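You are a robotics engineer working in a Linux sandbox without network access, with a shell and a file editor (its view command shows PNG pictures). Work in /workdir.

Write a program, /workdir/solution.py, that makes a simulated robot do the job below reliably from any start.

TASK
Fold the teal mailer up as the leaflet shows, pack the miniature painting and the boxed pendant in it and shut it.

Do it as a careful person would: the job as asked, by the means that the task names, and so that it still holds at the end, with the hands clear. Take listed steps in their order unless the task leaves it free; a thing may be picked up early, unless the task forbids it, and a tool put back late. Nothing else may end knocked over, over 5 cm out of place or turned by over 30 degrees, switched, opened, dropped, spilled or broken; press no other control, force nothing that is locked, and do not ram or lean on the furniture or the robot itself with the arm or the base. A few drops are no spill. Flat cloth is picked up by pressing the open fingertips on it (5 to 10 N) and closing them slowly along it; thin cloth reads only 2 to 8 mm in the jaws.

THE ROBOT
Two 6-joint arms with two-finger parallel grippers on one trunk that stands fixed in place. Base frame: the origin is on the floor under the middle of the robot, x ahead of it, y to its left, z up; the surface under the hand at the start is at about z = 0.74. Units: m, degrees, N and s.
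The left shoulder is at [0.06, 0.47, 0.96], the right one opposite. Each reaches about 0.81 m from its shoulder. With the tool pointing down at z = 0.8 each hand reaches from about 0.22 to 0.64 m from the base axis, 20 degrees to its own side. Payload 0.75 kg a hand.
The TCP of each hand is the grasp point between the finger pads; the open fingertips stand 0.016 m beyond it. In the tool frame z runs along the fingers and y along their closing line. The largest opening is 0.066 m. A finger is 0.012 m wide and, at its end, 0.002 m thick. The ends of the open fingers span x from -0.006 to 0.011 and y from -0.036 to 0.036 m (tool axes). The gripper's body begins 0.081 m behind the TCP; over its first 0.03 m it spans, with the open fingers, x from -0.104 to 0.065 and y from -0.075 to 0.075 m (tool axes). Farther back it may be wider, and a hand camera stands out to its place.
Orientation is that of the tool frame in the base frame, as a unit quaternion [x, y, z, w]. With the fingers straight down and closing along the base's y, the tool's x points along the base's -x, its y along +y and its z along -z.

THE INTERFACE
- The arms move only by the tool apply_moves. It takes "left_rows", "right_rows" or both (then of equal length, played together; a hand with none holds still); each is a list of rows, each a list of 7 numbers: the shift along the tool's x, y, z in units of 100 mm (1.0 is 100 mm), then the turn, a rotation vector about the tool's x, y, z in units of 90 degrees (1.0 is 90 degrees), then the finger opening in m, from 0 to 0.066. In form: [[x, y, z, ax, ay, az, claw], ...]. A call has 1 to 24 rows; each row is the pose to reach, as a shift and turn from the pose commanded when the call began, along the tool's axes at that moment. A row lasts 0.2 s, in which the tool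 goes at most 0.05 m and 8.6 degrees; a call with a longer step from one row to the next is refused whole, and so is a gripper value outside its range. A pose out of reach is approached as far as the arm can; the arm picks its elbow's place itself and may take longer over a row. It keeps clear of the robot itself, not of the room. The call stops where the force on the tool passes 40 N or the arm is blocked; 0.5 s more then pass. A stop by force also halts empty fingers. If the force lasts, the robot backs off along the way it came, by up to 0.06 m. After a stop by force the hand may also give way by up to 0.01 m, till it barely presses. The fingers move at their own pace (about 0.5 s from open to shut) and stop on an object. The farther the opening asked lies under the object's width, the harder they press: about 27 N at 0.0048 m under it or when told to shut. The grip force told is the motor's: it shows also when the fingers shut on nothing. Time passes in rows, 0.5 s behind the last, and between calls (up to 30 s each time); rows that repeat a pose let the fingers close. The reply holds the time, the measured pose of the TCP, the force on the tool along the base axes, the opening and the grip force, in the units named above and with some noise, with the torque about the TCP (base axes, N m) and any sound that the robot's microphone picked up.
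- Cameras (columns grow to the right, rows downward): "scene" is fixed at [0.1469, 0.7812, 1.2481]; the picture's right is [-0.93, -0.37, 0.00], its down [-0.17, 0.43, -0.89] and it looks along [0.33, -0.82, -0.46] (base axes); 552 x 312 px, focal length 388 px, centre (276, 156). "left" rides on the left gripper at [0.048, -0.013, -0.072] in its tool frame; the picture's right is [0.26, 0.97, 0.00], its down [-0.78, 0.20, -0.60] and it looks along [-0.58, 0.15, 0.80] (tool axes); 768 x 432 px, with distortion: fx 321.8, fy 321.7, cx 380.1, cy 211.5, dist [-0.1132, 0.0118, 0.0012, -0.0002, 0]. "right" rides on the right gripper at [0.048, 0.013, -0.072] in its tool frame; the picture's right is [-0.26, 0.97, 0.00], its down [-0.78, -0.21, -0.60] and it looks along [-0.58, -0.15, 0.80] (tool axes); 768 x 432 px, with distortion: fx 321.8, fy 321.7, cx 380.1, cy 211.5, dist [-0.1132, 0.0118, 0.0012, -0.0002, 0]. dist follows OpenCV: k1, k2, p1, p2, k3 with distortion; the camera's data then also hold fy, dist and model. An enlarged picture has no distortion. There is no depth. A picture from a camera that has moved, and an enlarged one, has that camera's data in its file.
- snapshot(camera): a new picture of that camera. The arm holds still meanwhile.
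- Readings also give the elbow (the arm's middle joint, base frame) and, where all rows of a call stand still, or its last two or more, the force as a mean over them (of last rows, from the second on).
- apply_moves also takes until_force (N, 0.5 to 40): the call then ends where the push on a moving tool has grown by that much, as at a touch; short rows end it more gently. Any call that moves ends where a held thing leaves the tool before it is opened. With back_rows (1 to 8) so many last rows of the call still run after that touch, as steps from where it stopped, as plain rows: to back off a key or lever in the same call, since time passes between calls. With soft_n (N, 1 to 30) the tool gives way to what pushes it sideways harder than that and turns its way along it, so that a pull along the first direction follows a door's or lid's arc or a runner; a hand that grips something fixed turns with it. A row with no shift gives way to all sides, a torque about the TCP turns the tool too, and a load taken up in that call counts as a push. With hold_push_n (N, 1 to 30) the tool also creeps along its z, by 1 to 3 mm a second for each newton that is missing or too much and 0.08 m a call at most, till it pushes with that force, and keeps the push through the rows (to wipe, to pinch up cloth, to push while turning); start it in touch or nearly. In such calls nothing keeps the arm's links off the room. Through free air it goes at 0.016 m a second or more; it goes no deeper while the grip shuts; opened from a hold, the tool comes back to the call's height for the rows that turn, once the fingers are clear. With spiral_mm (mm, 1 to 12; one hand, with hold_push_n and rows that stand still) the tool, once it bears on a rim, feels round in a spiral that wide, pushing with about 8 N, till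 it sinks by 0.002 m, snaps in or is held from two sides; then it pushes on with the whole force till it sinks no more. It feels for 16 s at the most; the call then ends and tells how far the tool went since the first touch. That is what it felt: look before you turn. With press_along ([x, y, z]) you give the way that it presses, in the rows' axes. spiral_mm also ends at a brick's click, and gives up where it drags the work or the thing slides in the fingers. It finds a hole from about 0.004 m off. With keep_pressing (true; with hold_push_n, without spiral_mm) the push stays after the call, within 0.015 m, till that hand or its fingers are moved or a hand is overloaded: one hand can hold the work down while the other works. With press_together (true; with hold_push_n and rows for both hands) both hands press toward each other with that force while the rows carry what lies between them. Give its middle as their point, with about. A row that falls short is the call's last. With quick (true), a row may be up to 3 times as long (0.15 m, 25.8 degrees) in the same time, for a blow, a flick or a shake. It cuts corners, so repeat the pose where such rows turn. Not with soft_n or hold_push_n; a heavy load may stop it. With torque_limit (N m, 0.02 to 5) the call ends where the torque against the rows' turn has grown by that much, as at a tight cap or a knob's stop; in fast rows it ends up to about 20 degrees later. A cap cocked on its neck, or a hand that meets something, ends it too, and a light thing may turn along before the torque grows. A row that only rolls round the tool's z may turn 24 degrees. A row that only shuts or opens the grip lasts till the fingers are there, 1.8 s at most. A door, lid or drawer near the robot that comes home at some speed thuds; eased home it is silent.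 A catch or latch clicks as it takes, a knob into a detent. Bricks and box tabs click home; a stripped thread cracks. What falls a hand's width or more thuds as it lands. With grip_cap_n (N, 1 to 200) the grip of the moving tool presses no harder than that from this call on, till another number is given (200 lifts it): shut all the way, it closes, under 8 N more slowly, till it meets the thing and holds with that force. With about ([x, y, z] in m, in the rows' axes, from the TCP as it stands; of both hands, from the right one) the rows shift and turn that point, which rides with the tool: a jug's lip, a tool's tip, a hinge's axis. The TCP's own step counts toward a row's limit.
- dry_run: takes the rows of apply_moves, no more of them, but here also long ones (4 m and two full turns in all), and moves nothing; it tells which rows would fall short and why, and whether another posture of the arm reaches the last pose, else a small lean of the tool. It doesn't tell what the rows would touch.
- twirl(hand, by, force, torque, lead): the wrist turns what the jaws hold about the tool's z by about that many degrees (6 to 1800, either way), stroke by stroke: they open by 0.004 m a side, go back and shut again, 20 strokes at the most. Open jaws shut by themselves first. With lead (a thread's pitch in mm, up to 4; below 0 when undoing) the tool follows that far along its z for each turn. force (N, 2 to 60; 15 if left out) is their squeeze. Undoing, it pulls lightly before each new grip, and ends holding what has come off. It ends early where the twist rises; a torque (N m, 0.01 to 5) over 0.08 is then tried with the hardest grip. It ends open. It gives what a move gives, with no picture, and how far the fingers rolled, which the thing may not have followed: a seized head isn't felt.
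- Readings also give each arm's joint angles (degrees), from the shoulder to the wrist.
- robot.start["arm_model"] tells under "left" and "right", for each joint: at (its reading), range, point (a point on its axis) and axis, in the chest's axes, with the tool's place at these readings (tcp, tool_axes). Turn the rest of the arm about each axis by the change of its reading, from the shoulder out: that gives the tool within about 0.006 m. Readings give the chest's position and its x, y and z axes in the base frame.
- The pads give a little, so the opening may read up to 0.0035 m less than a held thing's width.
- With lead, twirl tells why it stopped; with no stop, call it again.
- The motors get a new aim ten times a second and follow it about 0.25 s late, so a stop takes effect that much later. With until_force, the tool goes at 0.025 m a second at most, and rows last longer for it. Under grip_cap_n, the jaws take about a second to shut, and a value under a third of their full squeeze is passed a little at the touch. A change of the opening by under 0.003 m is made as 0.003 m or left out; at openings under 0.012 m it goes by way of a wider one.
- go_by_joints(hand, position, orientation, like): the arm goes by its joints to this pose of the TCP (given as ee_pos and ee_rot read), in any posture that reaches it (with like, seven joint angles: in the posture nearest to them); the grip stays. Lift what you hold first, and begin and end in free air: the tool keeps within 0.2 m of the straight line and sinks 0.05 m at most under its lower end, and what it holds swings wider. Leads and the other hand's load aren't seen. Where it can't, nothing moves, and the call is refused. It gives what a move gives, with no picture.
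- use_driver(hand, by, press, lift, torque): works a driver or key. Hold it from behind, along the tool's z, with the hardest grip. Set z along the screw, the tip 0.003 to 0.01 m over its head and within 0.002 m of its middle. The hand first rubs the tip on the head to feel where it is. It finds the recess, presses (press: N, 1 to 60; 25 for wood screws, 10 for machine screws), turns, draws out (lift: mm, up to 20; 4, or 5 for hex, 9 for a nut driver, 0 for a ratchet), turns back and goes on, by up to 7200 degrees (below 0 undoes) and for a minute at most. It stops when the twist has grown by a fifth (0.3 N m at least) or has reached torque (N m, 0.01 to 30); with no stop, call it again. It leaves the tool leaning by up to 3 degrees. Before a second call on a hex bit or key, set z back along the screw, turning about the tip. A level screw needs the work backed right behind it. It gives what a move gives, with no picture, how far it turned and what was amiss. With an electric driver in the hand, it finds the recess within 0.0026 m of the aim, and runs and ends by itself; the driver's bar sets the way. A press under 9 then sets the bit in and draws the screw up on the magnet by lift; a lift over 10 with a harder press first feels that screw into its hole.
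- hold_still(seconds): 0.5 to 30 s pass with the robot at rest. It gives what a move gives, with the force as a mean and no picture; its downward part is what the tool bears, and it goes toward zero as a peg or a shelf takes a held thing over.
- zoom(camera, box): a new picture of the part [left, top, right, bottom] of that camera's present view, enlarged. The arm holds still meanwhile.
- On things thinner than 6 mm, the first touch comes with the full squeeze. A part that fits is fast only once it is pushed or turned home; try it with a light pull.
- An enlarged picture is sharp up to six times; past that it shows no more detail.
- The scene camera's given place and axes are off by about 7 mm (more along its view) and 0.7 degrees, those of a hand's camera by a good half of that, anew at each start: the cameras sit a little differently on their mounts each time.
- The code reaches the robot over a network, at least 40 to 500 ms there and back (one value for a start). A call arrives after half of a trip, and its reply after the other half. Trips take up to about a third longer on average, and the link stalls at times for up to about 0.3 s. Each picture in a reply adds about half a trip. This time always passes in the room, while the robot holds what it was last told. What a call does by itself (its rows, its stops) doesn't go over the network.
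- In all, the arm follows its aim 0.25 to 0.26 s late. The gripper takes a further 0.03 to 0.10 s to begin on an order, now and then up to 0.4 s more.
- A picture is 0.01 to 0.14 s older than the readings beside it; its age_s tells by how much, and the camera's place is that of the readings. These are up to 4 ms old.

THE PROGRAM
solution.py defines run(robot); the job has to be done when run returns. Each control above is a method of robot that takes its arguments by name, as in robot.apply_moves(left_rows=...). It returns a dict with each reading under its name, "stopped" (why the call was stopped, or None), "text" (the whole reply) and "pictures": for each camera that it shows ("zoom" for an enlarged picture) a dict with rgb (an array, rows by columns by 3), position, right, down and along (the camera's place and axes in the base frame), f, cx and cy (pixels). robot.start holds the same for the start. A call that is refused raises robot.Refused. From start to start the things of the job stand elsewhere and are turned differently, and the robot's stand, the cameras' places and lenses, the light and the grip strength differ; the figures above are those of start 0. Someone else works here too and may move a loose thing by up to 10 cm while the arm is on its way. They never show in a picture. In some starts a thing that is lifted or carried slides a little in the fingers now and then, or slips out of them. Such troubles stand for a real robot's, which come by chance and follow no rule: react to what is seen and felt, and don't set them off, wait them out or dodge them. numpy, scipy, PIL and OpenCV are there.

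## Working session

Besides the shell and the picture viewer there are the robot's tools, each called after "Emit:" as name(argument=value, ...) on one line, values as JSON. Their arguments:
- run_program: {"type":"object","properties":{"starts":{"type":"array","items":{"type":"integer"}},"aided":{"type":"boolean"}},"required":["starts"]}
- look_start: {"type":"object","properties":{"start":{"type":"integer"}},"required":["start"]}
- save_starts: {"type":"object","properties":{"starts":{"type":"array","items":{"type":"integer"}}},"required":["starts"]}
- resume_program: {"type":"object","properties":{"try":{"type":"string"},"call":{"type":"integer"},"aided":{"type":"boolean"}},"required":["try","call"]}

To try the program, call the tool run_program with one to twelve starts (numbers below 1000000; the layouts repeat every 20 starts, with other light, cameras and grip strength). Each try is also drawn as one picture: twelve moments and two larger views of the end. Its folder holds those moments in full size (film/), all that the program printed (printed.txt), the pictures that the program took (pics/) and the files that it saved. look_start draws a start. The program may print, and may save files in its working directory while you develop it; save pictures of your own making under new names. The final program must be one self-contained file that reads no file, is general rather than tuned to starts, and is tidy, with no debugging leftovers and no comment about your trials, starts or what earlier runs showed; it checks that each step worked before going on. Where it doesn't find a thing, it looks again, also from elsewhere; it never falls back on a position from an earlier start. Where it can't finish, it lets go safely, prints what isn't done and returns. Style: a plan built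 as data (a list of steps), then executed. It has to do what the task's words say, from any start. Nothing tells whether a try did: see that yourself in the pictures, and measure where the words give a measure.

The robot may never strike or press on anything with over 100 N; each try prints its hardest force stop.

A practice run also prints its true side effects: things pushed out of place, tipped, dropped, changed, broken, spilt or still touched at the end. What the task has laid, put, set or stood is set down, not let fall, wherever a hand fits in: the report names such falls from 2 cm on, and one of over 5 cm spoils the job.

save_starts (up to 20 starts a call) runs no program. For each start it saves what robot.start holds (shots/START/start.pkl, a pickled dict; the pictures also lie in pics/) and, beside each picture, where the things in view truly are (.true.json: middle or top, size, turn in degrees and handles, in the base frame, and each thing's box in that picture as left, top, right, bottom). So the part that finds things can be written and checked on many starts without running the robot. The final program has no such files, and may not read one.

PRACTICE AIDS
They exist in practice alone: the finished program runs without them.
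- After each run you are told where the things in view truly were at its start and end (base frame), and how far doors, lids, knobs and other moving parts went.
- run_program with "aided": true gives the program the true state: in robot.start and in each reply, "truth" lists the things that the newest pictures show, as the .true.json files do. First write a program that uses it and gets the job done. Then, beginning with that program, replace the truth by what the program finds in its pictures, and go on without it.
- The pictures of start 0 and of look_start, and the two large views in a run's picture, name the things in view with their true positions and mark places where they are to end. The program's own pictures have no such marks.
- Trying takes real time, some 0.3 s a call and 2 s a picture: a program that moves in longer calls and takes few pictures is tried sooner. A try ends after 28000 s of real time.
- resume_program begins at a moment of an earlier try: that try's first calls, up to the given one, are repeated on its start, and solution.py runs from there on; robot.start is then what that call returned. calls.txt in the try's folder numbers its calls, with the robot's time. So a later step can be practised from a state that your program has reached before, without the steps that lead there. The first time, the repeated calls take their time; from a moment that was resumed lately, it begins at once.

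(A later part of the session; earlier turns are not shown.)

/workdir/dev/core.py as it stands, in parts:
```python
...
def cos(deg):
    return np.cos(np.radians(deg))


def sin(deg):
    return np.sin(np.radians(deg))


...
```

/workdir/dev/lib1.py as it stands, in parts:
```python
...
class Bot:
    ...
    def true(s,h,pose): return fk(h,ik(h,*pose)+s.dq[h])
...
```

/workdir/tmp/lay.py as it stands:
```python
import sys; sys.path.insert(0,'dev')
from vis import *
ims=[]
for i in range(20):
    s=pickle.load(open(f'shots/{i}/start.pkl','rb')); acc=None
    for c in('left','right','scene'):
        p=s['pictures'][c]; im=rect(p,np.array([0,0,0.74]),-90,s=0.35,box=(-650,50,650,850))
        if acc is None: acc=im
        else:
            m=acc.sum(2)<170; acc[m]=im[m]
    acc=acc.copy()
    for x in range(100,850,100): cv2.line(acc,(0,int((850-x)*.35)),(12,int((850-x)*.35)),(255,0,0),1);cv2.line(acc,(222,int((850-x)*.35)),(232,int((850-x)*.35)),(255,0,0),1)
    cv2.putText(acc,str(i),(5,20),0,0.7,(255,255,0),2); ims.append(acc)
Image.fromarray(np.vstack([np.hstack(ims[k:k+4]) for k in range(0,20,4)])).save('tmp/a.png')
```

View /workdir/tmp/m_scene0.png

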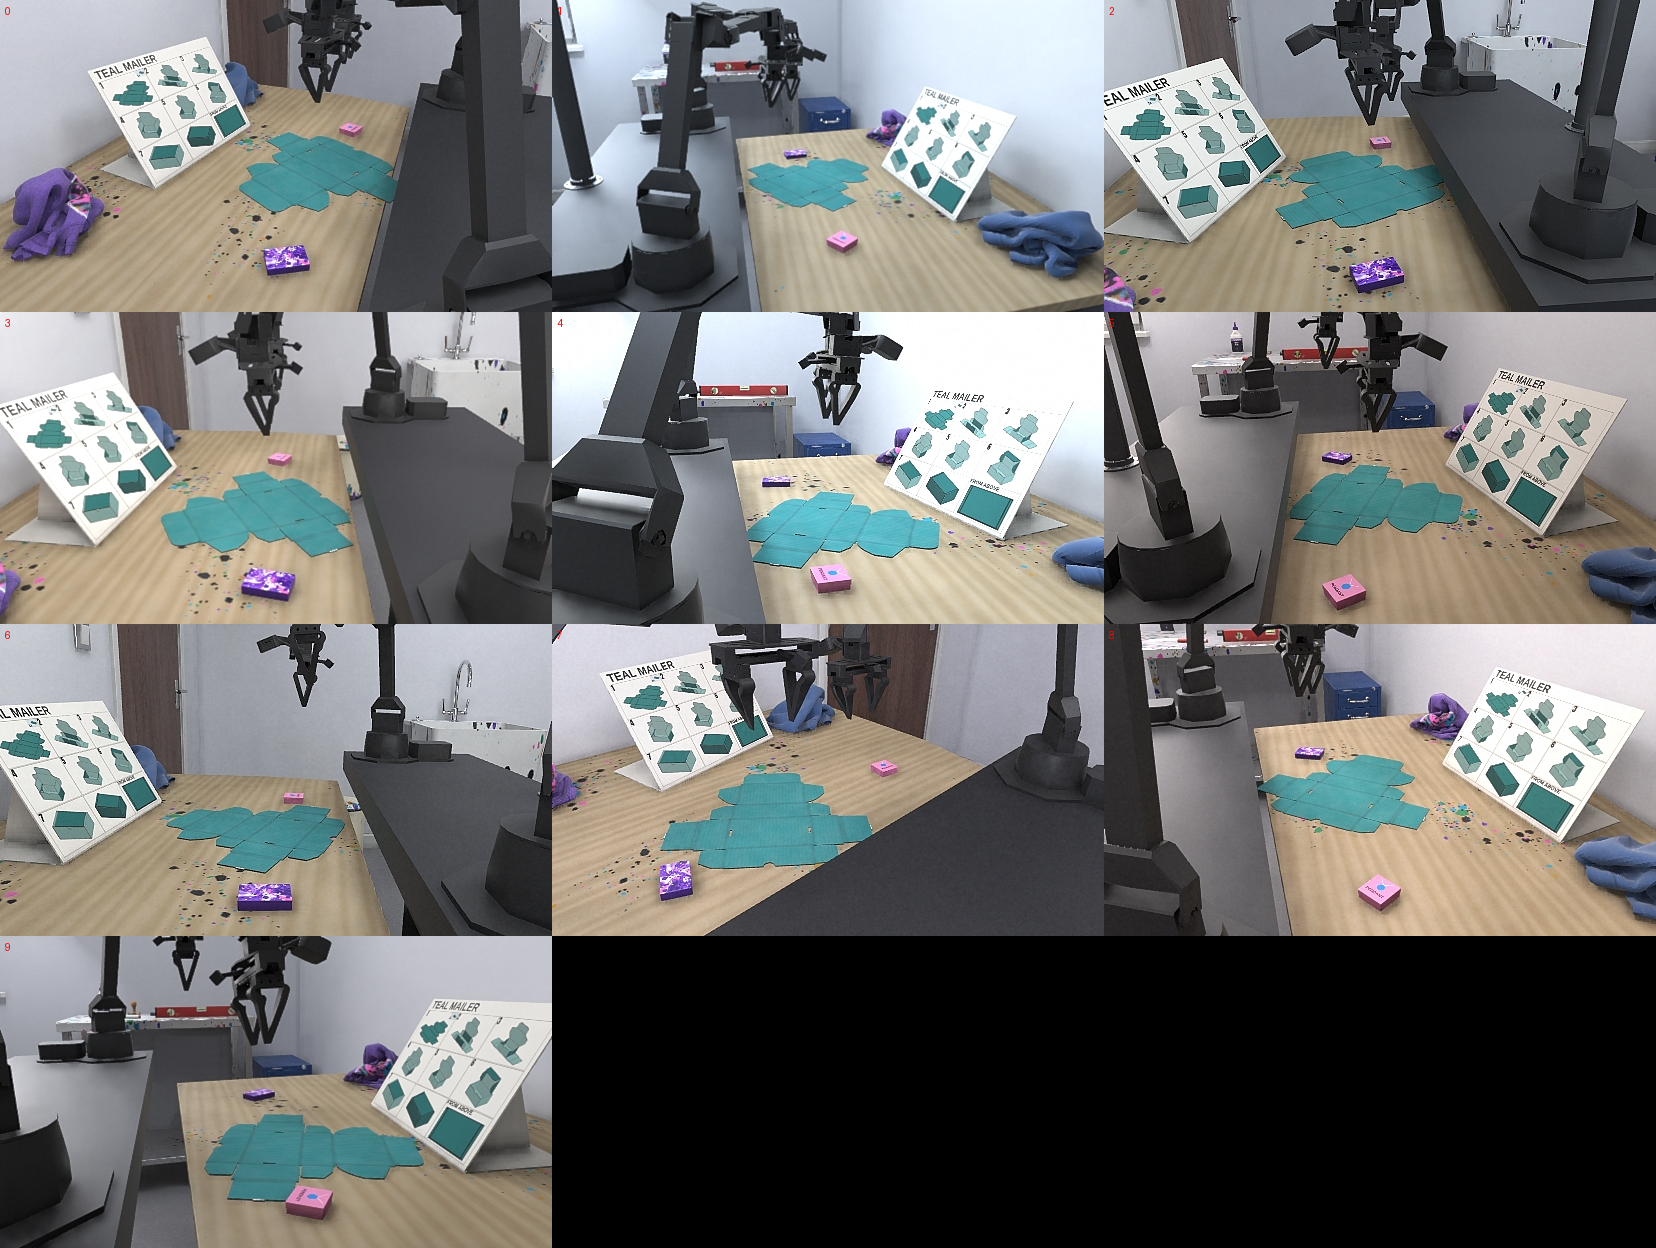

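```bash
cd /workdir && cat > tmp/l2.py <<'E'
import json,glob,numpy as np
for i in range(20):
    T={}
    for f in glob.glob(f'shots/{i}/pics/*.true.json'):
        for t in json.load(open(f))['things']: T[t['name']]=t
    m=T['teal mailer']; c=np.array(m['centre'][:2]); a=np.radians(m['yaw']); R=np.array([[np.cos(a),-np.sin(a)],[np.sin(a),np.cos(a)]])
    s=f"{i:2d} M {c} {m['yaw']:5.0f}"
    for n in ('miniature painting','boxed pendant'):
        t=T[n]; p=np.array(t['centre'][:2]); s+=f" | {p} {t['yaw']:5.0f} loc {((p-c)@R*1000).round()} {t['size']}"
    print(s, [n for n in T if 'mailer' not in n and n not in('miniature painting','boxed pendant')])
E
python3 tmp/l2.py; python3 tmp/lay.py; cat runs/046_start6/printed.txt | cut -c1-200 | tail -50
```

```text
 0 M [ 0.357 -0.114]   -26 | [0.338 0.28 ]   -59 loc [-190.  346.] [0.051, 0.076, 0.017] | [ 0.349 -0.319]  -107 loc [  83. -188.] [0.052, 0.052, 0.018] []
 1 M [0.361 0.066]   -61 | [0.398 0.318]   -85 loc [-202.  155.] [0.051, 0.076, 0.017] | [ 0.401 -0.309]   -57 loc [ 347. -147.] [0.052, 0.052, 0.018] []
 2 M [0.333 0.111]  -152 | [0.349 0.415]   -75 loc [-157. -261.] [0.051, 0.076, 0.017] | [ 0.291 -0.186]   -80 loc [177. 243.] [0.052, 0.052, 0.018] []
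 3 M [0.352 0.011]   -60 | [0.356 0.311]  -101 loc [-258.  153.] [0.051, 0.076, 0.017] | [ 0.378 -0.273]  -114 loc [ 259. -119.] [0.052, 0.052, 0.018] []
 4 M [0.333 0.064]  -120 | [0.298 0.366]  -100 loc [-244. -181.] [0.051, 0.076, 0.017] | [ 0.301 -0.199]   -90 loc [244. 104.] [0.052, 0.052, 0.018] []
 5 M [ 0.317 -0.062]  -113 | [0.298 0.199]  -126 loc [-233. -119.] [0.051, 0.076, 0.017] | [ 0.282 -0.429]   -66 loc [352. 111.] [0.052, 0.052, 0.018] []
 6 M [ 0.35  -0.008]  -108 | [0.365 0.304]   -84 loc [-301.  -82.] [0.051, 0.076, 0.017] | [ 0.338 -0.267]   -91 loc [250.  69.] [0.052, 0.052, 0.018] []
 7 M [0.408 0.014]  -128 | [0.395 0.228]  -114 loc [-161. -142.] [0.051, 0.076, 0.017] | [ 0.431 -0.381]  -100 loc [297. 261.] [0.052, 0.052, 0.018] []
 8 M [0.364 0.039]   -42 | [0.34  0.313]  -116 loc [-201.  188.] [0.051, 0.076, 0.017] | [ 0.35  -0.303]   -60 loc [ 218. -264.] [0.052, 0.052, 0.018] []
 9 M [ 0.411 -0.153]  -110 | [0.462 0.229]   -60 loc [-376.  -83.] [0.051, 0.076, 0.017] | [ 0.402 -0.389]  -125 loc [225.  72.] [0.052, 0.052, 0.018] []
10 M [ 0.296 -0.008]   -97 | [0.332 0.334]  -101 loc [-344.   -6.] [0.051, 0.076, 0.017] | [ 0.293 -0.285]   -85 loc [275.  31.] [0.052, 0.052, 0.018] []
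11 M [0.343 0.042]   -62 | [0.379 0.271]   -76 loc [-185.  139.] [0.051, 0.076, 0.017] | [ 0.388 -0.368]  -126 loc [ 383. -153.] [0.052, 0.052, 0.018] []
12 M [ 0.339 -0.051]   -74 | [0.37  0.269]   -58 loc [-299.  118.] [0.051, 0.076, 0.017] | [ 0.374 -0.337]  -118 loc [285. -45.] [0.052, 0.052, 0.018] []
13 M [ 0.329 -0.018]   -59 | [0.327 0.28 ]   -91 loc [-256.  152.] [0.051, 0.076, 0.017] | [ 0.285 -0.382]  -101 loc [ 289. -225.] [0.052, 0.052, 0.018] []
14 M [0.388 0.093]   -28 | [0.324 0.375]   -91 loc [-189.  219.] [0.051, 0.076, 0.017] | [ 0.356 -0.238]  -117 loc [ 127. -307.] [0.052, 0.052, 0.018] []
15 M [0.371 0.002]  -114 | [0.406 0.273]   -76 loc [-262.  -78.] [0.051, 0.076, 0.017] | [ 0.386 -0.361]   -99 loc [326. 161.] [0.052, 0.052, 0.018] []
16 M [ 0.339 -0.044]  -128 | [0.355 0.323]  -122 loc [-299. -213.] [0.051, 0.076, 0.017] | [ 0.34  -0.306]  -120 loc [206. 162.] [0.052, 0.052, 0.018] []
17 M [0.461 0.16 ]   -57 | [0.513 0.411]   -79 loc [-182.  180.] [0.051, 0.076, 0.017] | [ 0.481 -0.19 ]   -57 loc [ 304. -174.] [0.052, 0.052, 0.018] []
18 M [ 0.396 -0.177]  -100 | [0.389 0.216]   -91 loc [-386.  -75.] [0.051, 0.076, 0.017] | [ 0.338 -0.437]   -67 loc [266. -12.] [0.052, 0.052, 0.018] []
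19 M [ 0.341 -0.128]   -63 | [0.376 0.237]   -84 loc [-309.  197.] [0.051, 0.076, 0.017] | [ 0.34  -0.381]   -93 loc [ 225. -116.] [0.052, 0.052, 0.018] []
NOTE ['taken']
NOTE ['taken']
   grip aim [  5.  54. 182.] err [ 0.3 -0.6 -0.8] g 2 push [0. 0. 0.] felt [ 2. -1.  4.] [368.  -1.] y-94 t0 llw=94 rlw=94
   30 aim [  5.  33. 178.] err [-0.3 -4.3  0.4] g 2 push [ 0.  0. -4.] felt [-7.  3.  3.] [369.  -1.] y-95 t0 llw=94 l=7 rlw=94 tf=24
   60 aim [  5.  25. 169.] err [-2.3 -2.   0.2] g 2 push [ 0.  0. -4.] felt [ 0. -2.  8.] [373.   0.] y-95 t0 llw=94 l=7 rlw=94 tf=56
   87 aim [  5.  23. 159.] err [-2.3 -1.2 -0.5] g 2 push [ 0.  0. -4.] felt [ 6. -2.  7.] [373.   0.] y-95 t0 llw=94 l=6 rlw=94 tf=84
   off aim [ 26. -13. 207.] err [-1.2 -1.3 -0.4] g 20 push [0. 0. 0.] felt [-9.  2. -3.] [372.  -2.] y-96 t0 llw=94 rlw=94 tf=47
== step 27 done, call 360, t 643 [372.  -2.] y-96 t0 bw=90 fw=90 lbe=89 lfe=89 liw=87 llw=94 low=90 lwt=92 rbe=89 rfe=89 riw=88 rlw=94 row=90 rwt=92 tf=47
   (2, 60) aim [  2.  10. 182.] err [-0.2  0.8  1.2] g 66 push [ 0.   0.2 -1.5] felt [-12.  10.   2.] [372.  -2.] y-96 t0 llw=94 l=4 rlw=94 tf=56
   (3, 80) aim [  2.   3. 167.] err [-0.5  0.2 -0.7] g 59 push [ 0.2  0.3 -4.5] felt [-9.  7.  2.] [372.  -2.] y-96 t0 llw=94 l=7 rlw=94 tf=77
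   (5, 98) aim [  2.  -1. 151.] err [-0.5 -0.6 -0.4] g 49 push [ 1.   0.1 -4.9] felt [-12.   8.   3.] [372.  -2.] y-96 t0 llw=94 l=9 rlw=94 tf=96
   (8, 108) aim [  2.  -3. 141.] err [-0.1 -1.2 -0.5] g 43 push [ 1.4 -0.2 -4.6] felt [-9.  4.  3.] [372.  -2.] y-96 t0 llw=94 l=12 rlw=94 tf=109
== step 28 done, call 369, t 654 [372.  -2.] y-96 t0 bw=91 fw=90 lbe=89 lfe=89 liw=87 llw=94 low=90 lwt=92 l=12 rbe=90 rfe=89 riw=88 rlw=94 row=90 rwt=92 tf=109
   (16, 107) aim [  2. -14. 133.] err [ 0.9  1.9 -1.6] g 44 push [ 0. -0. -5.] felt [-10.   7.   3.] [372.  -2.] y-96 t0 llw=94 l=13 rlw=94 tf=114
   (25, 106) aim [  2. -25. 123.] err [0.8 2.5 0.5] g 47 push [ 0.7 -0.9 -3.9] felt [-10.   6.   1.] [372.  -2.] y-96 t0 llw=94 l=20 rlw=94 tf=112
   (35, 106) aim [  2. -35. 109.] err [ 0.2 -0.7 -0.3] g 47 push [ 0.7 -1.3 -4.1] felt [-8.  4.  3.] [372.  -2.] y-96 t0 llw=94 l=33 rlw=94 tf=109
   (45, 107) aim [  2. -41.  93.] err [-0.9 -3.1  1.3] g 47 push [ 0.3 -1.  -4.2] felt [-1.  1.  5.] [372.  -2.] y-96 t0 llw=94 l=44 rlw=94 tf=107
   (54, 108) aim [  2. -44.  78.] err [-3.8 -4.4 -2.9] g 47 push [-1.   0.1 -5.7] felt [-1. -1.  8.] [374.  -2.] y-96 t0 llw=94 l=58 rlw=94 tf=105
   (60, 108) aim [  2. -45.  69.] err [-3.8 -1.8  3. ] g 49 push [ 3.7 -1.2 -1.6] felt [-2. -2. 16.] [375.  -2.] y-96 t0 llw=94 l=58 rlw=94 tf=106
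   (68, 108) aim [  2. -45.  59.] err [-0.7 -1.4 -2.3] g 51 push [ 4.2 -1.5 -2.3] felt [-2. -0.  6.] [377.  -2.] y-96 t0 llw=94 l=71 rlw=94 tf=103
   70 aim [ 2.  0. 80.] err [ 0.4  3.8 -3.1] g 66 push [-0.  -1.  -2.8] felt [ 1.  1. -1.] [375.  -5.] y-94 t0 llw=94 l=73 rlw=94 tf=102
   77 aim [ 2. -2. 74.] err [-0.3  3.5 -0.9] g 66 push [-0.  -0.9 -3.9] felt [ 9. -3.  5.] [374.  -4.] y-94 t0 llw=94 l=78 rlw=94 tf=100
   85 aim [ 2. -3. 67.] err [ 0.1  2.2 -1.4] g 66 push [ 3.  -2.6 -2.6] felt [ 6. -2.  4.] [373.  -4.] y-94 t0 llw=94 l=87 rlw=94 tf=93
   90 aim [ 2. -4. 62.] err [ 0.8  0.6 -0.9] g 66 push [ 4.4 -3.5 -2. ] felt [ 7. -3.  5.] [373.  -4.] y-94 t0 llw=94 l=91 rlw=94 tf=88
   pressed aim [ 2. -4. 61.] err [-0.6  1.7 -0.2] g 66 push [  0.    0.2 -10. ] felt [ 9. -5. 15.] [373.  -3.] y-94 t0 llw=94 l=92 rlw=94 tf=88
   off aim [  2.  -4. 141.] err [-0.   3.8  1.1] g 66 push [0. 0. 0.] felt [-3.  1. -5.] [374.  -3.] y-94 t0 bw=91 fw=89 lbe=89 lfe=89 liw=87 llw=94 low=90 lwt=92 l=92 rbe=90 rfe=89 riw=88 rlw=94 row=
== step 29 done, call 390, t 682 [374.  -3.] y-94 t0 bw=91 fw=89 lbe=89 lfe=89 liw=87 llw=94 low=90 lwt=92 l=92 rbe=90 rfe=89 riw=88 rlw=94 row=90 rwt=91 tf=88
```

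View /workdir/tmp/a.png

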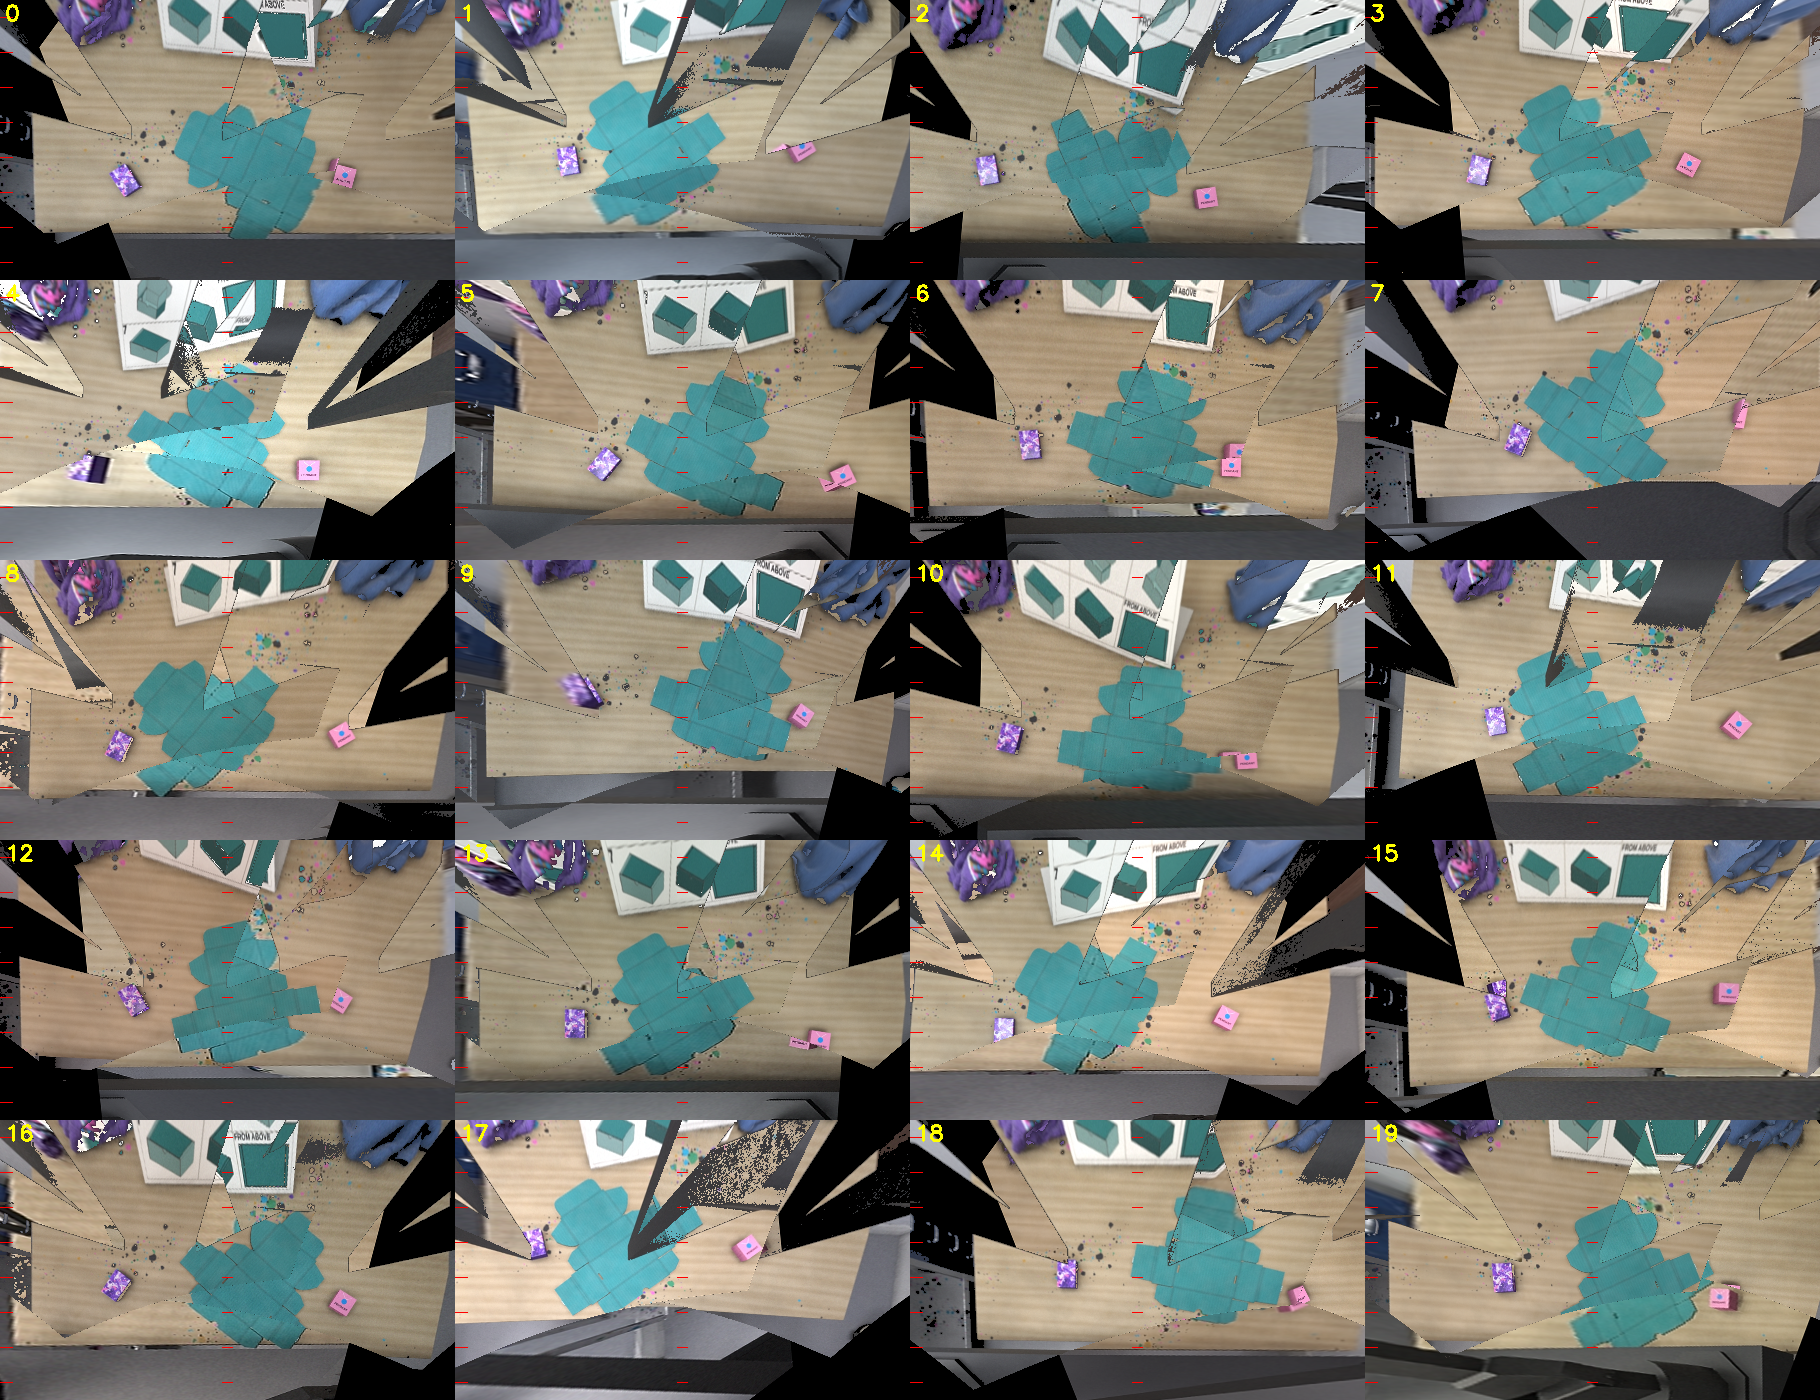

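```bash
cd /workdir && df -h . | tail -1; du -sh runs | tail -1; grep -h "== step" runs/03[1-9]_start6/printed.txt runs/04[0-4]_start6/printed.txt | cut -c1-170 | sort -u -k3,3n | head -30; grep -h -A1 "^ *down" runs/044_start6/printed.txt | cut -c1-150; ls runs/047_start2/pics | head -8; cat runs/047_start2/pics/*zoom*.json | head -3; head -5 runs/047_start2/calls.txt | cut -c1-200
```

```text
/dev/vda        252G  2.1G   80G   3% /
596M	runs
== step 1 done, call 10, t 20 [0.358 0.001 0.742] y-90 t0 
== step 2 done, call 24, t 47 [0.358 0.    0.741] y-90 t0 fw=7
== step 3 done, call 42, t 68 [0.358 0.    0.741] y-90 t0 fw=74
== step 4 done, call 77, t 216 [0.36  0.    0.741] y-90 t0 fw=88 lfe=-26 rfe=-26
== step 5 done, call 72, t 125 [ 0.359 -0.001  0.741] y-90 t0 bw=30 fw=83 rlw=2
== step 6 done, call 93, t 172 [ 0.358 -0.001  0.742] y-91 t0 bw=81 fw=83
== step 7 done, call 103, t 200 [358.  -1.] y-91 t0 bw=70 fw=83 rbe=91
== step 8 done, call 112, t 220 [358.  -1.] y-91 t0 bw=70 fw=75 rbe=91 rfe=93
== step 9 done, call 121, t 240 [359.   0.] y-91 t0 bw=71 fw=75 rbe=91 rfe=93
== step 10 done, call 131, t 267 [359.   1.] y-91 t0 bw=69 fw=75 lbe=91 rbe=91 rfe=93
== step 11 done, call 140, t 288 [360.   1.] y-91 t0 bw=69 fw=74 lbe=91 lfe=94 rbe=91 rfe=93
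== step 12 done, call 152, t 306 [360.   1.] y-91 t0 bw=69 fw=74 lbe=91 lfe=94 liw=15 lwt=2 rbe=91 rfe=93
== step 13 done, call 162, t 321 [360.   2.] y-91 t0 bw=69 fw=74 lbe=91 lfe=94 liw=28 low=73 lwt=11 rbe=91 rfe=93
== step 14 done, call 180, t 342 [314.  18.] y-95 t24 bw=68 fw=75 lbe=90 lfe=90 liw=120 low=90 lwt=33 rbe=91 rfe=92
== step 15 done, call 173, t 348 [360.   2.] y-91 t0 bw=82 fw=84 lbe=91 lfe=94 liw=28 low=78 lwt=8 rbe=91 rfe=92
== step 16 done, call 192, t 371 [363.   1.] y-91 t0 bw=82 fw=83 lbe=89 lfe=89 liw=105 low=90 lwt=74 rbe=91 rfe=90
== step 17 done, call 208, t 392 [363.   1.] y-92 t0 bw=88 fw=88 lbe=89 lfe=89 liw=86 low=90 lwt=94 rbe=91 rfe=90
== step 18 done, call 216, t 407 [363.   1.] y-92 t0 bw=88 fw=88 lbe=89 lfe=89 liw=86 low=90 lwt=94 rbe=90 rfe=90
== step 19 done, call 229, t 430 [363.   1.] y-92 t0 bw=88 fw=88 lbe=89 lfe=89 liw=86 low=90 lwt=94 rbe=90 rfe=90 riw=14
== step 20 done, call 239, t 445 [363.   2.] y-91 t0 bw=88 fw=89 lbe=89 lfe=89 liw=86 low=90 lwt=94 rbe=90 rfe=90 riw=22 row=82 rwt=5
== step 21 done, call 253, t 463 [362. -12.] y-90 t0 bw=88 fw=89 lbe=89 lfe=89 liw=86 low=90 lwt=94 rbe=89 rfe=89 riw=55 row=88 rwt=93
== step 22 done, call 258, t 471 [327. -59.] y-92 t10 bw=89 fw=89 lbe=89 lfe=89 liw=86 low=90 lwt=94 rbe=89 rfe=89 riw=94 row=89 rwt=77
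== step 23 done, call 278, t 508 [365.  -7.] y-93 t0 bw=88 fw=89 lbe=89 lfe=89 liw=87 low=90 lwt=92 rbe=89 rfe=89 riw=62 rlw=75 row=51 rwt=57
== step 24 done, call 302, t 564 [365.  -7.] y-93 t0 bw=88 fw=89 lbe=89 lfe=89 liw=88 llw=74 low=90 lwt=91 rbe=89 rfe=89 riw=62 rlw=75 row=51 rwt=57
== step 25 done, call 318, t 595 [363.  -3.] y-94 t0 bw=88 fw=89 lbe=89 lfe=89 liw=88 llw=74 low=90 lwt=91 rbe=89 rfe=89 riw=62 rlw=75 row=51 rwt=57
== step 26 done, call 332, t 615 [362. -12.] y-92 t0 bw=88 fw=89 lbe=89 lfe=89 liw=88 llw=75 low=90 lwt=91 rbe=86 rfe=89 riw=65 rlw=75 row=40 rwt=58
== step 27 done, call 346, t 641 [362. -12.] y-92 t0 bw=90 fw=89 lbe=90 lfe=90 liw=84 llw=75 low=90 lwt=95 rbe=86 rfe=89 riw=65 rlw=75 row=40 rwt=58 tf=49
== step 28 done, call 392, t 659 [361. -15.] y-92 t0 bw=91 fw=90 lbe=90 lfe=89 liw=84 llw=76 low=90 lwt=95 l=10 rbe=89 rfe=89 riw=87 rlw=73 row=90 rwt=92 tf=112
== step 29 done, call 413, t 688 [316.   7.] y-101 t0 bw=90 fw=90 lbe=89 lfe=89 liw=84 llw=73 low=90 lwt=95 l=6 rbe=89 rfe=89 riw=87 rlw=73 row=90 rwt=92 tf=68
== step 99 done, call 167, t 341 [360.   2.] y-91 t0 bw=82 fw=84 lbe=91 lfe=94 liw=16 rbe=91 rfe=92
   down aim [-31.   3.   9.] err [1.5 2.4 2. ] g 47 push [0. 0. 0.] felt [-7. -4.  2.] [371.  -1.] y-94 t0 
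[-31.4128   4.8205  11.    ] -1.0
--
   down aim [31.  3.  9.] err [-2.4  1.4  1.9] g 51 push [0. 0. 0.] felt [ 5. -3.  3.] [370.   2.] y-95 t0 
[32.7001  4.8685 12.    ] 0.0
000_left.json
000_left.png
000_right.json
000_right.png
000_scene.json
000_scene.png
002_left.json
002_left.png
{"position": [0.3917, 0.9747, 1.1803], "right": [-0.996, 0.0893, 0.0], "down": [0.0336, 0.3751, -0.9264], "along": [-0.0827, -0.9227, -0.3767], "f": 734.1, "cx": 276.0, "cy": 133.7, "age_s": 0.089}1 1.8 s apply_moves
2 1.8 s snapshot
3 1.9 s snapshot
4 5.3 s apply_moves
5 5.4 s snapshot
```

```bash
cd /workdir && grep -v "^NOTE" runs/033_start6/printed.txt | cut -c1-150 | head -48; echo; grep -v "^NOTE" runs/037_start6/printed.txt | cut -c1-150 | head -24
```

```text
   7 aim [  32. -110.    3.] err [-1.5 -0.4 -0.3] g 66 push [0. 2. 0.] felt [ 8. -7.  2.] [0.358 0.    0.741] y-90 t0 fw=7
   17 aim [  32. -108.   13.] err [-1.1 -0.3 -1.8] g 66 push [0. 6. 0.] felt [-3. -6. -7.] [0.358 0.    0.741] y-90 t0 fw=16
   27 aim [  32. -105.   23.] err [-1.4 -1.2 -3.6] g 66 push [0. 6. 0.] felt [-1. -6. -7.] [0.358 0.    0.741] y-90 t0 fw=24
   37 aim [  32. -100.   32.] err [-1.2 -0.2 -1.5] g 66 push [0. 6. 0.] felt [-3. -7. -7.] [0.358 0.    0.741] y-90 t0 fw=36
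   47 aim [ 32. -93.  39.] err [-1.1  2.1  1.1] g 66 push [0.  5.9 0. ] felt [-1. -6. -6.] [0.358 0.    0.741] y-90 t0 fw=49
 | 65>68 [ 7.  -2.7] e[ 2. -1.] | 75>79 [ 6.7 -2.3] e[ 4. -1.] | 85>87 [1.6 3.3] e[ 2. -1.] | 95>98 [1.2 5.5] e[3. 0.] | 105>106 [-0.3  6.1] e[1. 1.] 
   top aim [32. -9. 34.] err [-3.3 -0.5  2.1] g 30 push [ 3.4 -0.2 -1.4] felt [ 3. -6.  8.] [0.358 0.    0.741] y-90 t0 fw=142 lfe=-15 rfe=-15
== step 3 done, call 43, t 75 [0.358 0.    0.741] y-90 t0 fw=84
   hold aim [-2. -4.  3.] err [-0.1 -1.3 -1.2] g 0 push [  0.   0. -22.] felt [-3. -1. 26.] [ 0.359 -0.001  0.741] y-90 t0 fw=83
   caught aim [ 95. 198.  -1.] err [-0.3 -2.1  0.9] g 66 push [-3.4 -8.3 -4. ] felt [ 5.  4. -2.] [ 0.359 -0.001  0.741] y-90 t0 fw=83
   8 aim [ 95. 196.  19.] err [ 0.6 -2.9  0.1] g 66 push [-3.4 -8.3  0. ] felt [-7. 23. -3.] [ 0.358 -0.001  0.741] y-90 t0 bw=5 fw=83 l=5 rlw=4
   16 aim [ 95. 193.  39.] err [ 0.9 -3.1 -0.4] g 66 push [-3.4 -8.3  0. ] felt [-4. 19. -3.] [ 0.358 -0.001  0.741] y-90 t0 bw=9 fw=83 l=9 rlw=7
   22 aim [ 95. 188.  54.] err [ 0.6 -3.6 -0.6] g 66 push [-3.4 -8.3  0. ] felt [-4. 18. -3.] [ 0.358 -0.001  0.741] y-90 t0 bw=13 fw=83 l=12 rlw=10
   28 aim [ 95. 182.  68.] err [ 0.6 -3.7 -1. ] g 66 push [-3.4 -8.3  0. ] felt [-4. 19. -2.] [ 0.358 -0.001  0.741] y-90 t0 bw=18 fw=83 l=14 rlw=12
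   dwell aim [ 95. 182.  68.] err [ 0.5 -4.5  0.1] g 66 push [-3.4 -8.3  0. ] felt [-3. 18. -2.] [ 0.358 -0.001  0.741] y-90 t0 bw=18 fw=83 l=14 rlw=1
   off aim [100. 206.  25.] err [ 3.8  2.6 -0.1] g 66 push [0. 0. 0.] felt [  7. -14.   1.] [ 0.359 -0.001  0.741] y-90 t0 bw=2 fw=83 l=-2
== step 4 done, call 61, t 110 [ 0.359 -0.001  0.741] y-90 t0 bw=2 fw=83 l=-2
   caught aim [ 97. 197.  -1.] err [-0.3 -1.3  0.3] g 66 push [-1.5 -3.7 -4. ] felt [-6. 14.  1.] [ 0.359 -0.001  0.741] y-90 t0 bw=2 fw=83 l=-2
   15 aim [ 97. 192.  34.] err [-0.5 -2.  -1.6] g 66 push [-1.9 -4.6  0. ] felt [ 1.  6. -5.] [ 0.359 -0.001  0.741] y-90 t0 bw=11 fw=83 l=4 rlw=4
   25 aim [ 97. 184.  58.] err [-0.3 -2.3 -0.2] g 66 push [-1.8 -4.7  0. ] felt [-7. 18. -4.] [ 0.359 -0.001  0.741] y-90 t0 bw=18 fw=83 l=11 rlw=4
   35 aim [ 97. 171.  80.] err [-0.3 -2.3  0.3] g 66 push [-1.3 -4.1  0. ] felt [-7. 18. -3.] [ 0.359 -0.001  0.741] y-90 t0 bw=28 fw=83 l=12 rlw=4
   45 aim [ 97. 155.  99.] err [-0.2 -1.3 -0.4] g 66 push [-0.8 -2.9  0. ] felt [-6. 16. -2.] [ 0.359 -0.001  0.741] y-90 t0 bw=37 fw=83 l=12 rlw=4
   55 aim [ 97. 136. 110.] err [ 0.7 -0.2  1.7] g 66 push [-0.5 -2.4  0. ] felt [-8. 14. -1.] [ 0.359 -0.001  0.741] y-90 t0 bw=47 fw=83 l=12 rlw=4
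   65 aim [ 97. 114. 117.] err [ 0.8 -0.8 -0.8] g 66 push [-0.3 -2.   0. ] felt [-6. 11. -3.] [ 0.359 -0.001  0.741] y-90 t0 bw=57 fw=83 l=11 rlw=4
   75 aim [ 97.  91. 126.] err [ 0.  -1.  -1.6] g 66 push [-0.2 -1.5  0. ] felt [-6. 11. -1.] [ 0.359 -0.001  0.741] y-90 t0 bw=68 fw=83 l=10 rlw=4
   off aim [ 97. 174.  64.] err [2.5 0.9 1.6] g 66 push [0. 0. 0.] felt [  6. -11.   1.] [ 0.359 -0.001  0.741] y-90 t0 bw=30 fw=83 rlw=2
== step 5 done, call 72, t 125 [ 0.359 -0.001  0.741] y-90 t0 bw=30 fw=83 rlw=2
   hold aim [-122.  -12.    3.] err [1.8 2.5 1.1] g 0 push [  0.   0. -22.] felt [-2. -5. 23.] [ 0.358 -0.001  0.742] y-90 t0 bw=28 fw=83
   45 aim [ 97. 155.  88.] err [ 2.4  1.7 -0.6] g 66 push [-0.3 -1.   0. ] felt [-6. 14. -2.] [ 0.358 -0.001  0.742] y-91 t0 bw=41 fw=83 l=2
   59 aim [ 97. 128. 110.] err [ 1.4 -1.3 -1.2] g 66 push [-0.2 -1.3  0. ] felt [-6. 13. -3.] [ 0.358 -0.001  0.742] y-91 t0 bw=55 fw=83 l=5 rlw=2
   73 aim [ 97.  95. 125.] err [ 1.4 -0.7 -2.4] g 66 push [-0.2 -1.2  0. ] felt [-6. 11. -2.] [ 0.358 -0.001  0.741] y-91 t0 bw=68 fw=83 l=7 rlw=3
   87 aim [ 97.  61. 131.] err [ 1.2 -0.1 -2.3] g 66 push [-0.2 -1.2  0. ] felt [-6. 10. -2.] [ 0.358 -0.001  0.741] y-91 t0 bw=68 fw=83 l=7 rlw=3
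   101 aim [ 97.  28. 130.] err [ 1.5 -0.8 -3.6] g 66 push [-0.2 -1.1  0. ] felt [-6.  9. -2.] [ 0.358 -0.001  0.742] y-91 t0 bw=68 fw=83 l=7 rlw=5
   115 aim [ 97.  -2. 120.] err [ 1.4  1.  -2.9] g 66 push [-0.1 -1.   0. ] felt [-5.  8. -2.] [ 0.358 -0.001  0.741] y-91 t0 bw=68 fw=83 l=7 rlw=5
   129 aim [ 97. -29. 104.] err [ 0.6  2.  -2.5] g 66 push [-0.1 -0.8  0. ] felt [-6.  7. -3.] [ 0.358 -0.001  0.741] y-91 t0 bw=68 fw=83 l=7 rlw=5
   138 aim [ 97. -44.  90.] err [-0.5  0.9 -2.9] g 66 push [-0.1 -0.6  0. ] felt [-0.  1.  5.] [ 0.358 -0.001  0.741] y-91 t0 bw=68 fw=83 l=7 rlw=5
   144 aim [ 97. -53.  79.] err [-0.6  3.1 -0.8] g 66 push [-0.1 -0.5  0. ] felt [0. 1. 4.] [ 0.358 -0.001  0.741] y-91 t0 bw=68 fw=83 lbe=-2 l=10 rlw
   150 aim [ 97. -60.  68.] err [-1.1  4.3 -0.7] g 66 push [-0.1 -0.5  0. ] felt [-1.  2.  5.] [ 0.358 -0.001  0.741] y-91 t0 bw=68 fw=83 lbe=-5 l=15 
== step 6 done, call 93, t 172 [ 0.358 -0.001  0.742] y-91 t0 bw=81 fw=83

   under aim [207.  -4.   6.] err [ 2.7  0.5 -2.4] g 0 push [-1.  0.  0.] felt [ 8. -6.  6.] [360.   2.] y-91 t0 liw=15
   10 aim [203.  -4.  19.] err [ 1.7  1.3 -2. ] g 0 push [-2.   0.   0.6] felt [-1.  5. -6.] [360.   2.] y-91 t0 liw=23 lwt=5
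   20 aim [195.  -4.  38.] err [-0.7  1.1 -0.5] g 0 push [-2.   0.   0.6] felt [-2.  5. -6.] [360.   2.] y-91 t0 liw=29 low=6 lwt=8
   40 aim [174.  -4.  70.] err [-0.6  0.3 -1.7] g 0 push [-2.   0.   0.6] felt [ 1.  0. -7.] [360.   2.] y-91 t0 liw=32 low=20 lwt=11
   60 aim [142.  -4.  90.] err [ 0.2  0.4 -0.8] g 0 push [-2.   0.   0.6] felt [ 3.  0. -5.] [360.   2.] y-91 t0 liw=39 low=35 lwt=14
   75 aim [115.  -4.  90.] err [-0.3 -1.  -1.2] g 0 push [-2.   0.   0.6] felt [ 6. -5.  3.] [360.   2.] y-91 t0 liw=28 low=64 lwt=8
   88 aim [94. -4. 81.] err [-1.1 -1.4 -0.3] g 0 push [-2.   0.   0.6] felt [ 5. -5.  3.] [360.   2.] y-91 t0 liw=23 low=82 lwt=5
== step 15 done, call 173, t 348 [360.   2.] y-91 t0 bw=82 fw=84 lbe=91 lfe=94 liw=23 low=82 lwt=5 rbe=91 rfe=92
   35 aim [82. -4. 79.] err [-2.1 -2.6 -1. ] g 12 push [-4.1  0.  -2.9] felt [ 7. -5.  5.] [360.   2.] y-91 t0 bw=82 fw=84 liw=27 low=91 lwt=9
   50 aim [80. -4. 75.] err [-3.8 -2.7 -0.2] g 19 push [-5.1 -0.  -6.1] felt [ 4. -4.  8.] [360.   2.] y-91 t0 bw=82 fw=84 liw=37 low=91 lwt=14
   70 aim [75. -4. 72.] err [-2.5 -2.8 -2.7] g 22 push [-3.1  0.  -8.5] felt [ 4. -1.  8.] [360.   2.] y-91 t0 bw=81 fw=84 liw=41 low=88 lwt=43
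   90 aim [71. -4. 66.] err [ 1.4 -3.  -7.4] g 22 push [-0.  0. -9.] felt [ 6. -6.  8.] [360.   2.] y-91 t0 bw=82 fw=84 liw=37 low=87 lwt=76
   105 aim [68. -4. 61.] err [-0.3 -3.  -3.5] g 22 push [ 2.1 -0.  -7.7] felt [ 4. -6. 12.] [360.   2.] y-91 t0 bw=83 fw=84 liw=41 low=91 lwt=74
   118 aim [65. -4. 55.] err [ 3.9  0.1 -5. ] g 27 push [ 2.8 -0.  -5.3] felt [ 3. -3.  5.] [360.   2.] y-91 t0 bw=83 fw=84 liw=52 low=88 lwt=83
   135 aim [60. -4. 43.] err [ 4.7  1.3 -2.9] g 30 push [ 2.5 -0.  -2.5] felt [ 6. -4.  5.] [360.   2.] y-91 t0 bw=83 fw=84 liw=56 low=88 lwt=89
   150 aim [62. -4. 31.] err [ 4.8  2.2 -2.6] g 28 push [ 1.7 -0.  -1. ] felt [ 5. -3.  3.] [361.   6.] y-91 t0 bw=83 fw=83 liw=62 low=89 lwt=90
   165 aim [69. -4. 24.] err [1.4 2.2 1.8] g 20 push [ 1.  -0.  -0.3] felt [ 8. -4.  7.] [361.   3.] y-91 t0 bw=83 fw=83 liw=74 low=89 lwt=90
   180 aim [79. -4. 22.] err [ 1.1  0.9 -0.3] g 11 push [0. 0. 0.] felt [ 3. -1.  0.] [361.   4.] y-91 t0 bw=82 fw=83 liw=109 low=90 lwt=70
   squeezed aim [79. -4. 22.] err [ 1.   0.9 -0.2] g 8 push [0. 0. 0.] felt [ 1. -0.  0.] [361.   3.] y-91 t0 bw=82 fw=83 liw=110 low=90 lwt=70
   pressed aim [79. -4. 17.] err [-0.9  1.7  4.1] g 8 push [  0.   0. -12.] felt [ 8. -5. 18.] [362.   1.] y-91 t0 bw=82 fw=83 liw=107 low=90 lwt=73
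   opened aim [85. -4. 17.] err [-3.   1.1  3.5] g 20 push [0. 0. 0.] felt [ 3. -1.  3.] [363.   1.] y-91 t0 bw=82 fw=83 liw=105 low=90 lwt=74
== step 16 done, call 192, t 371 [363.   1.] y-91 t0 bw=82 fw=83 lbe=89 lfe=89 liw=105 low=90 lwt=74 rbe=91 rfe=90
```

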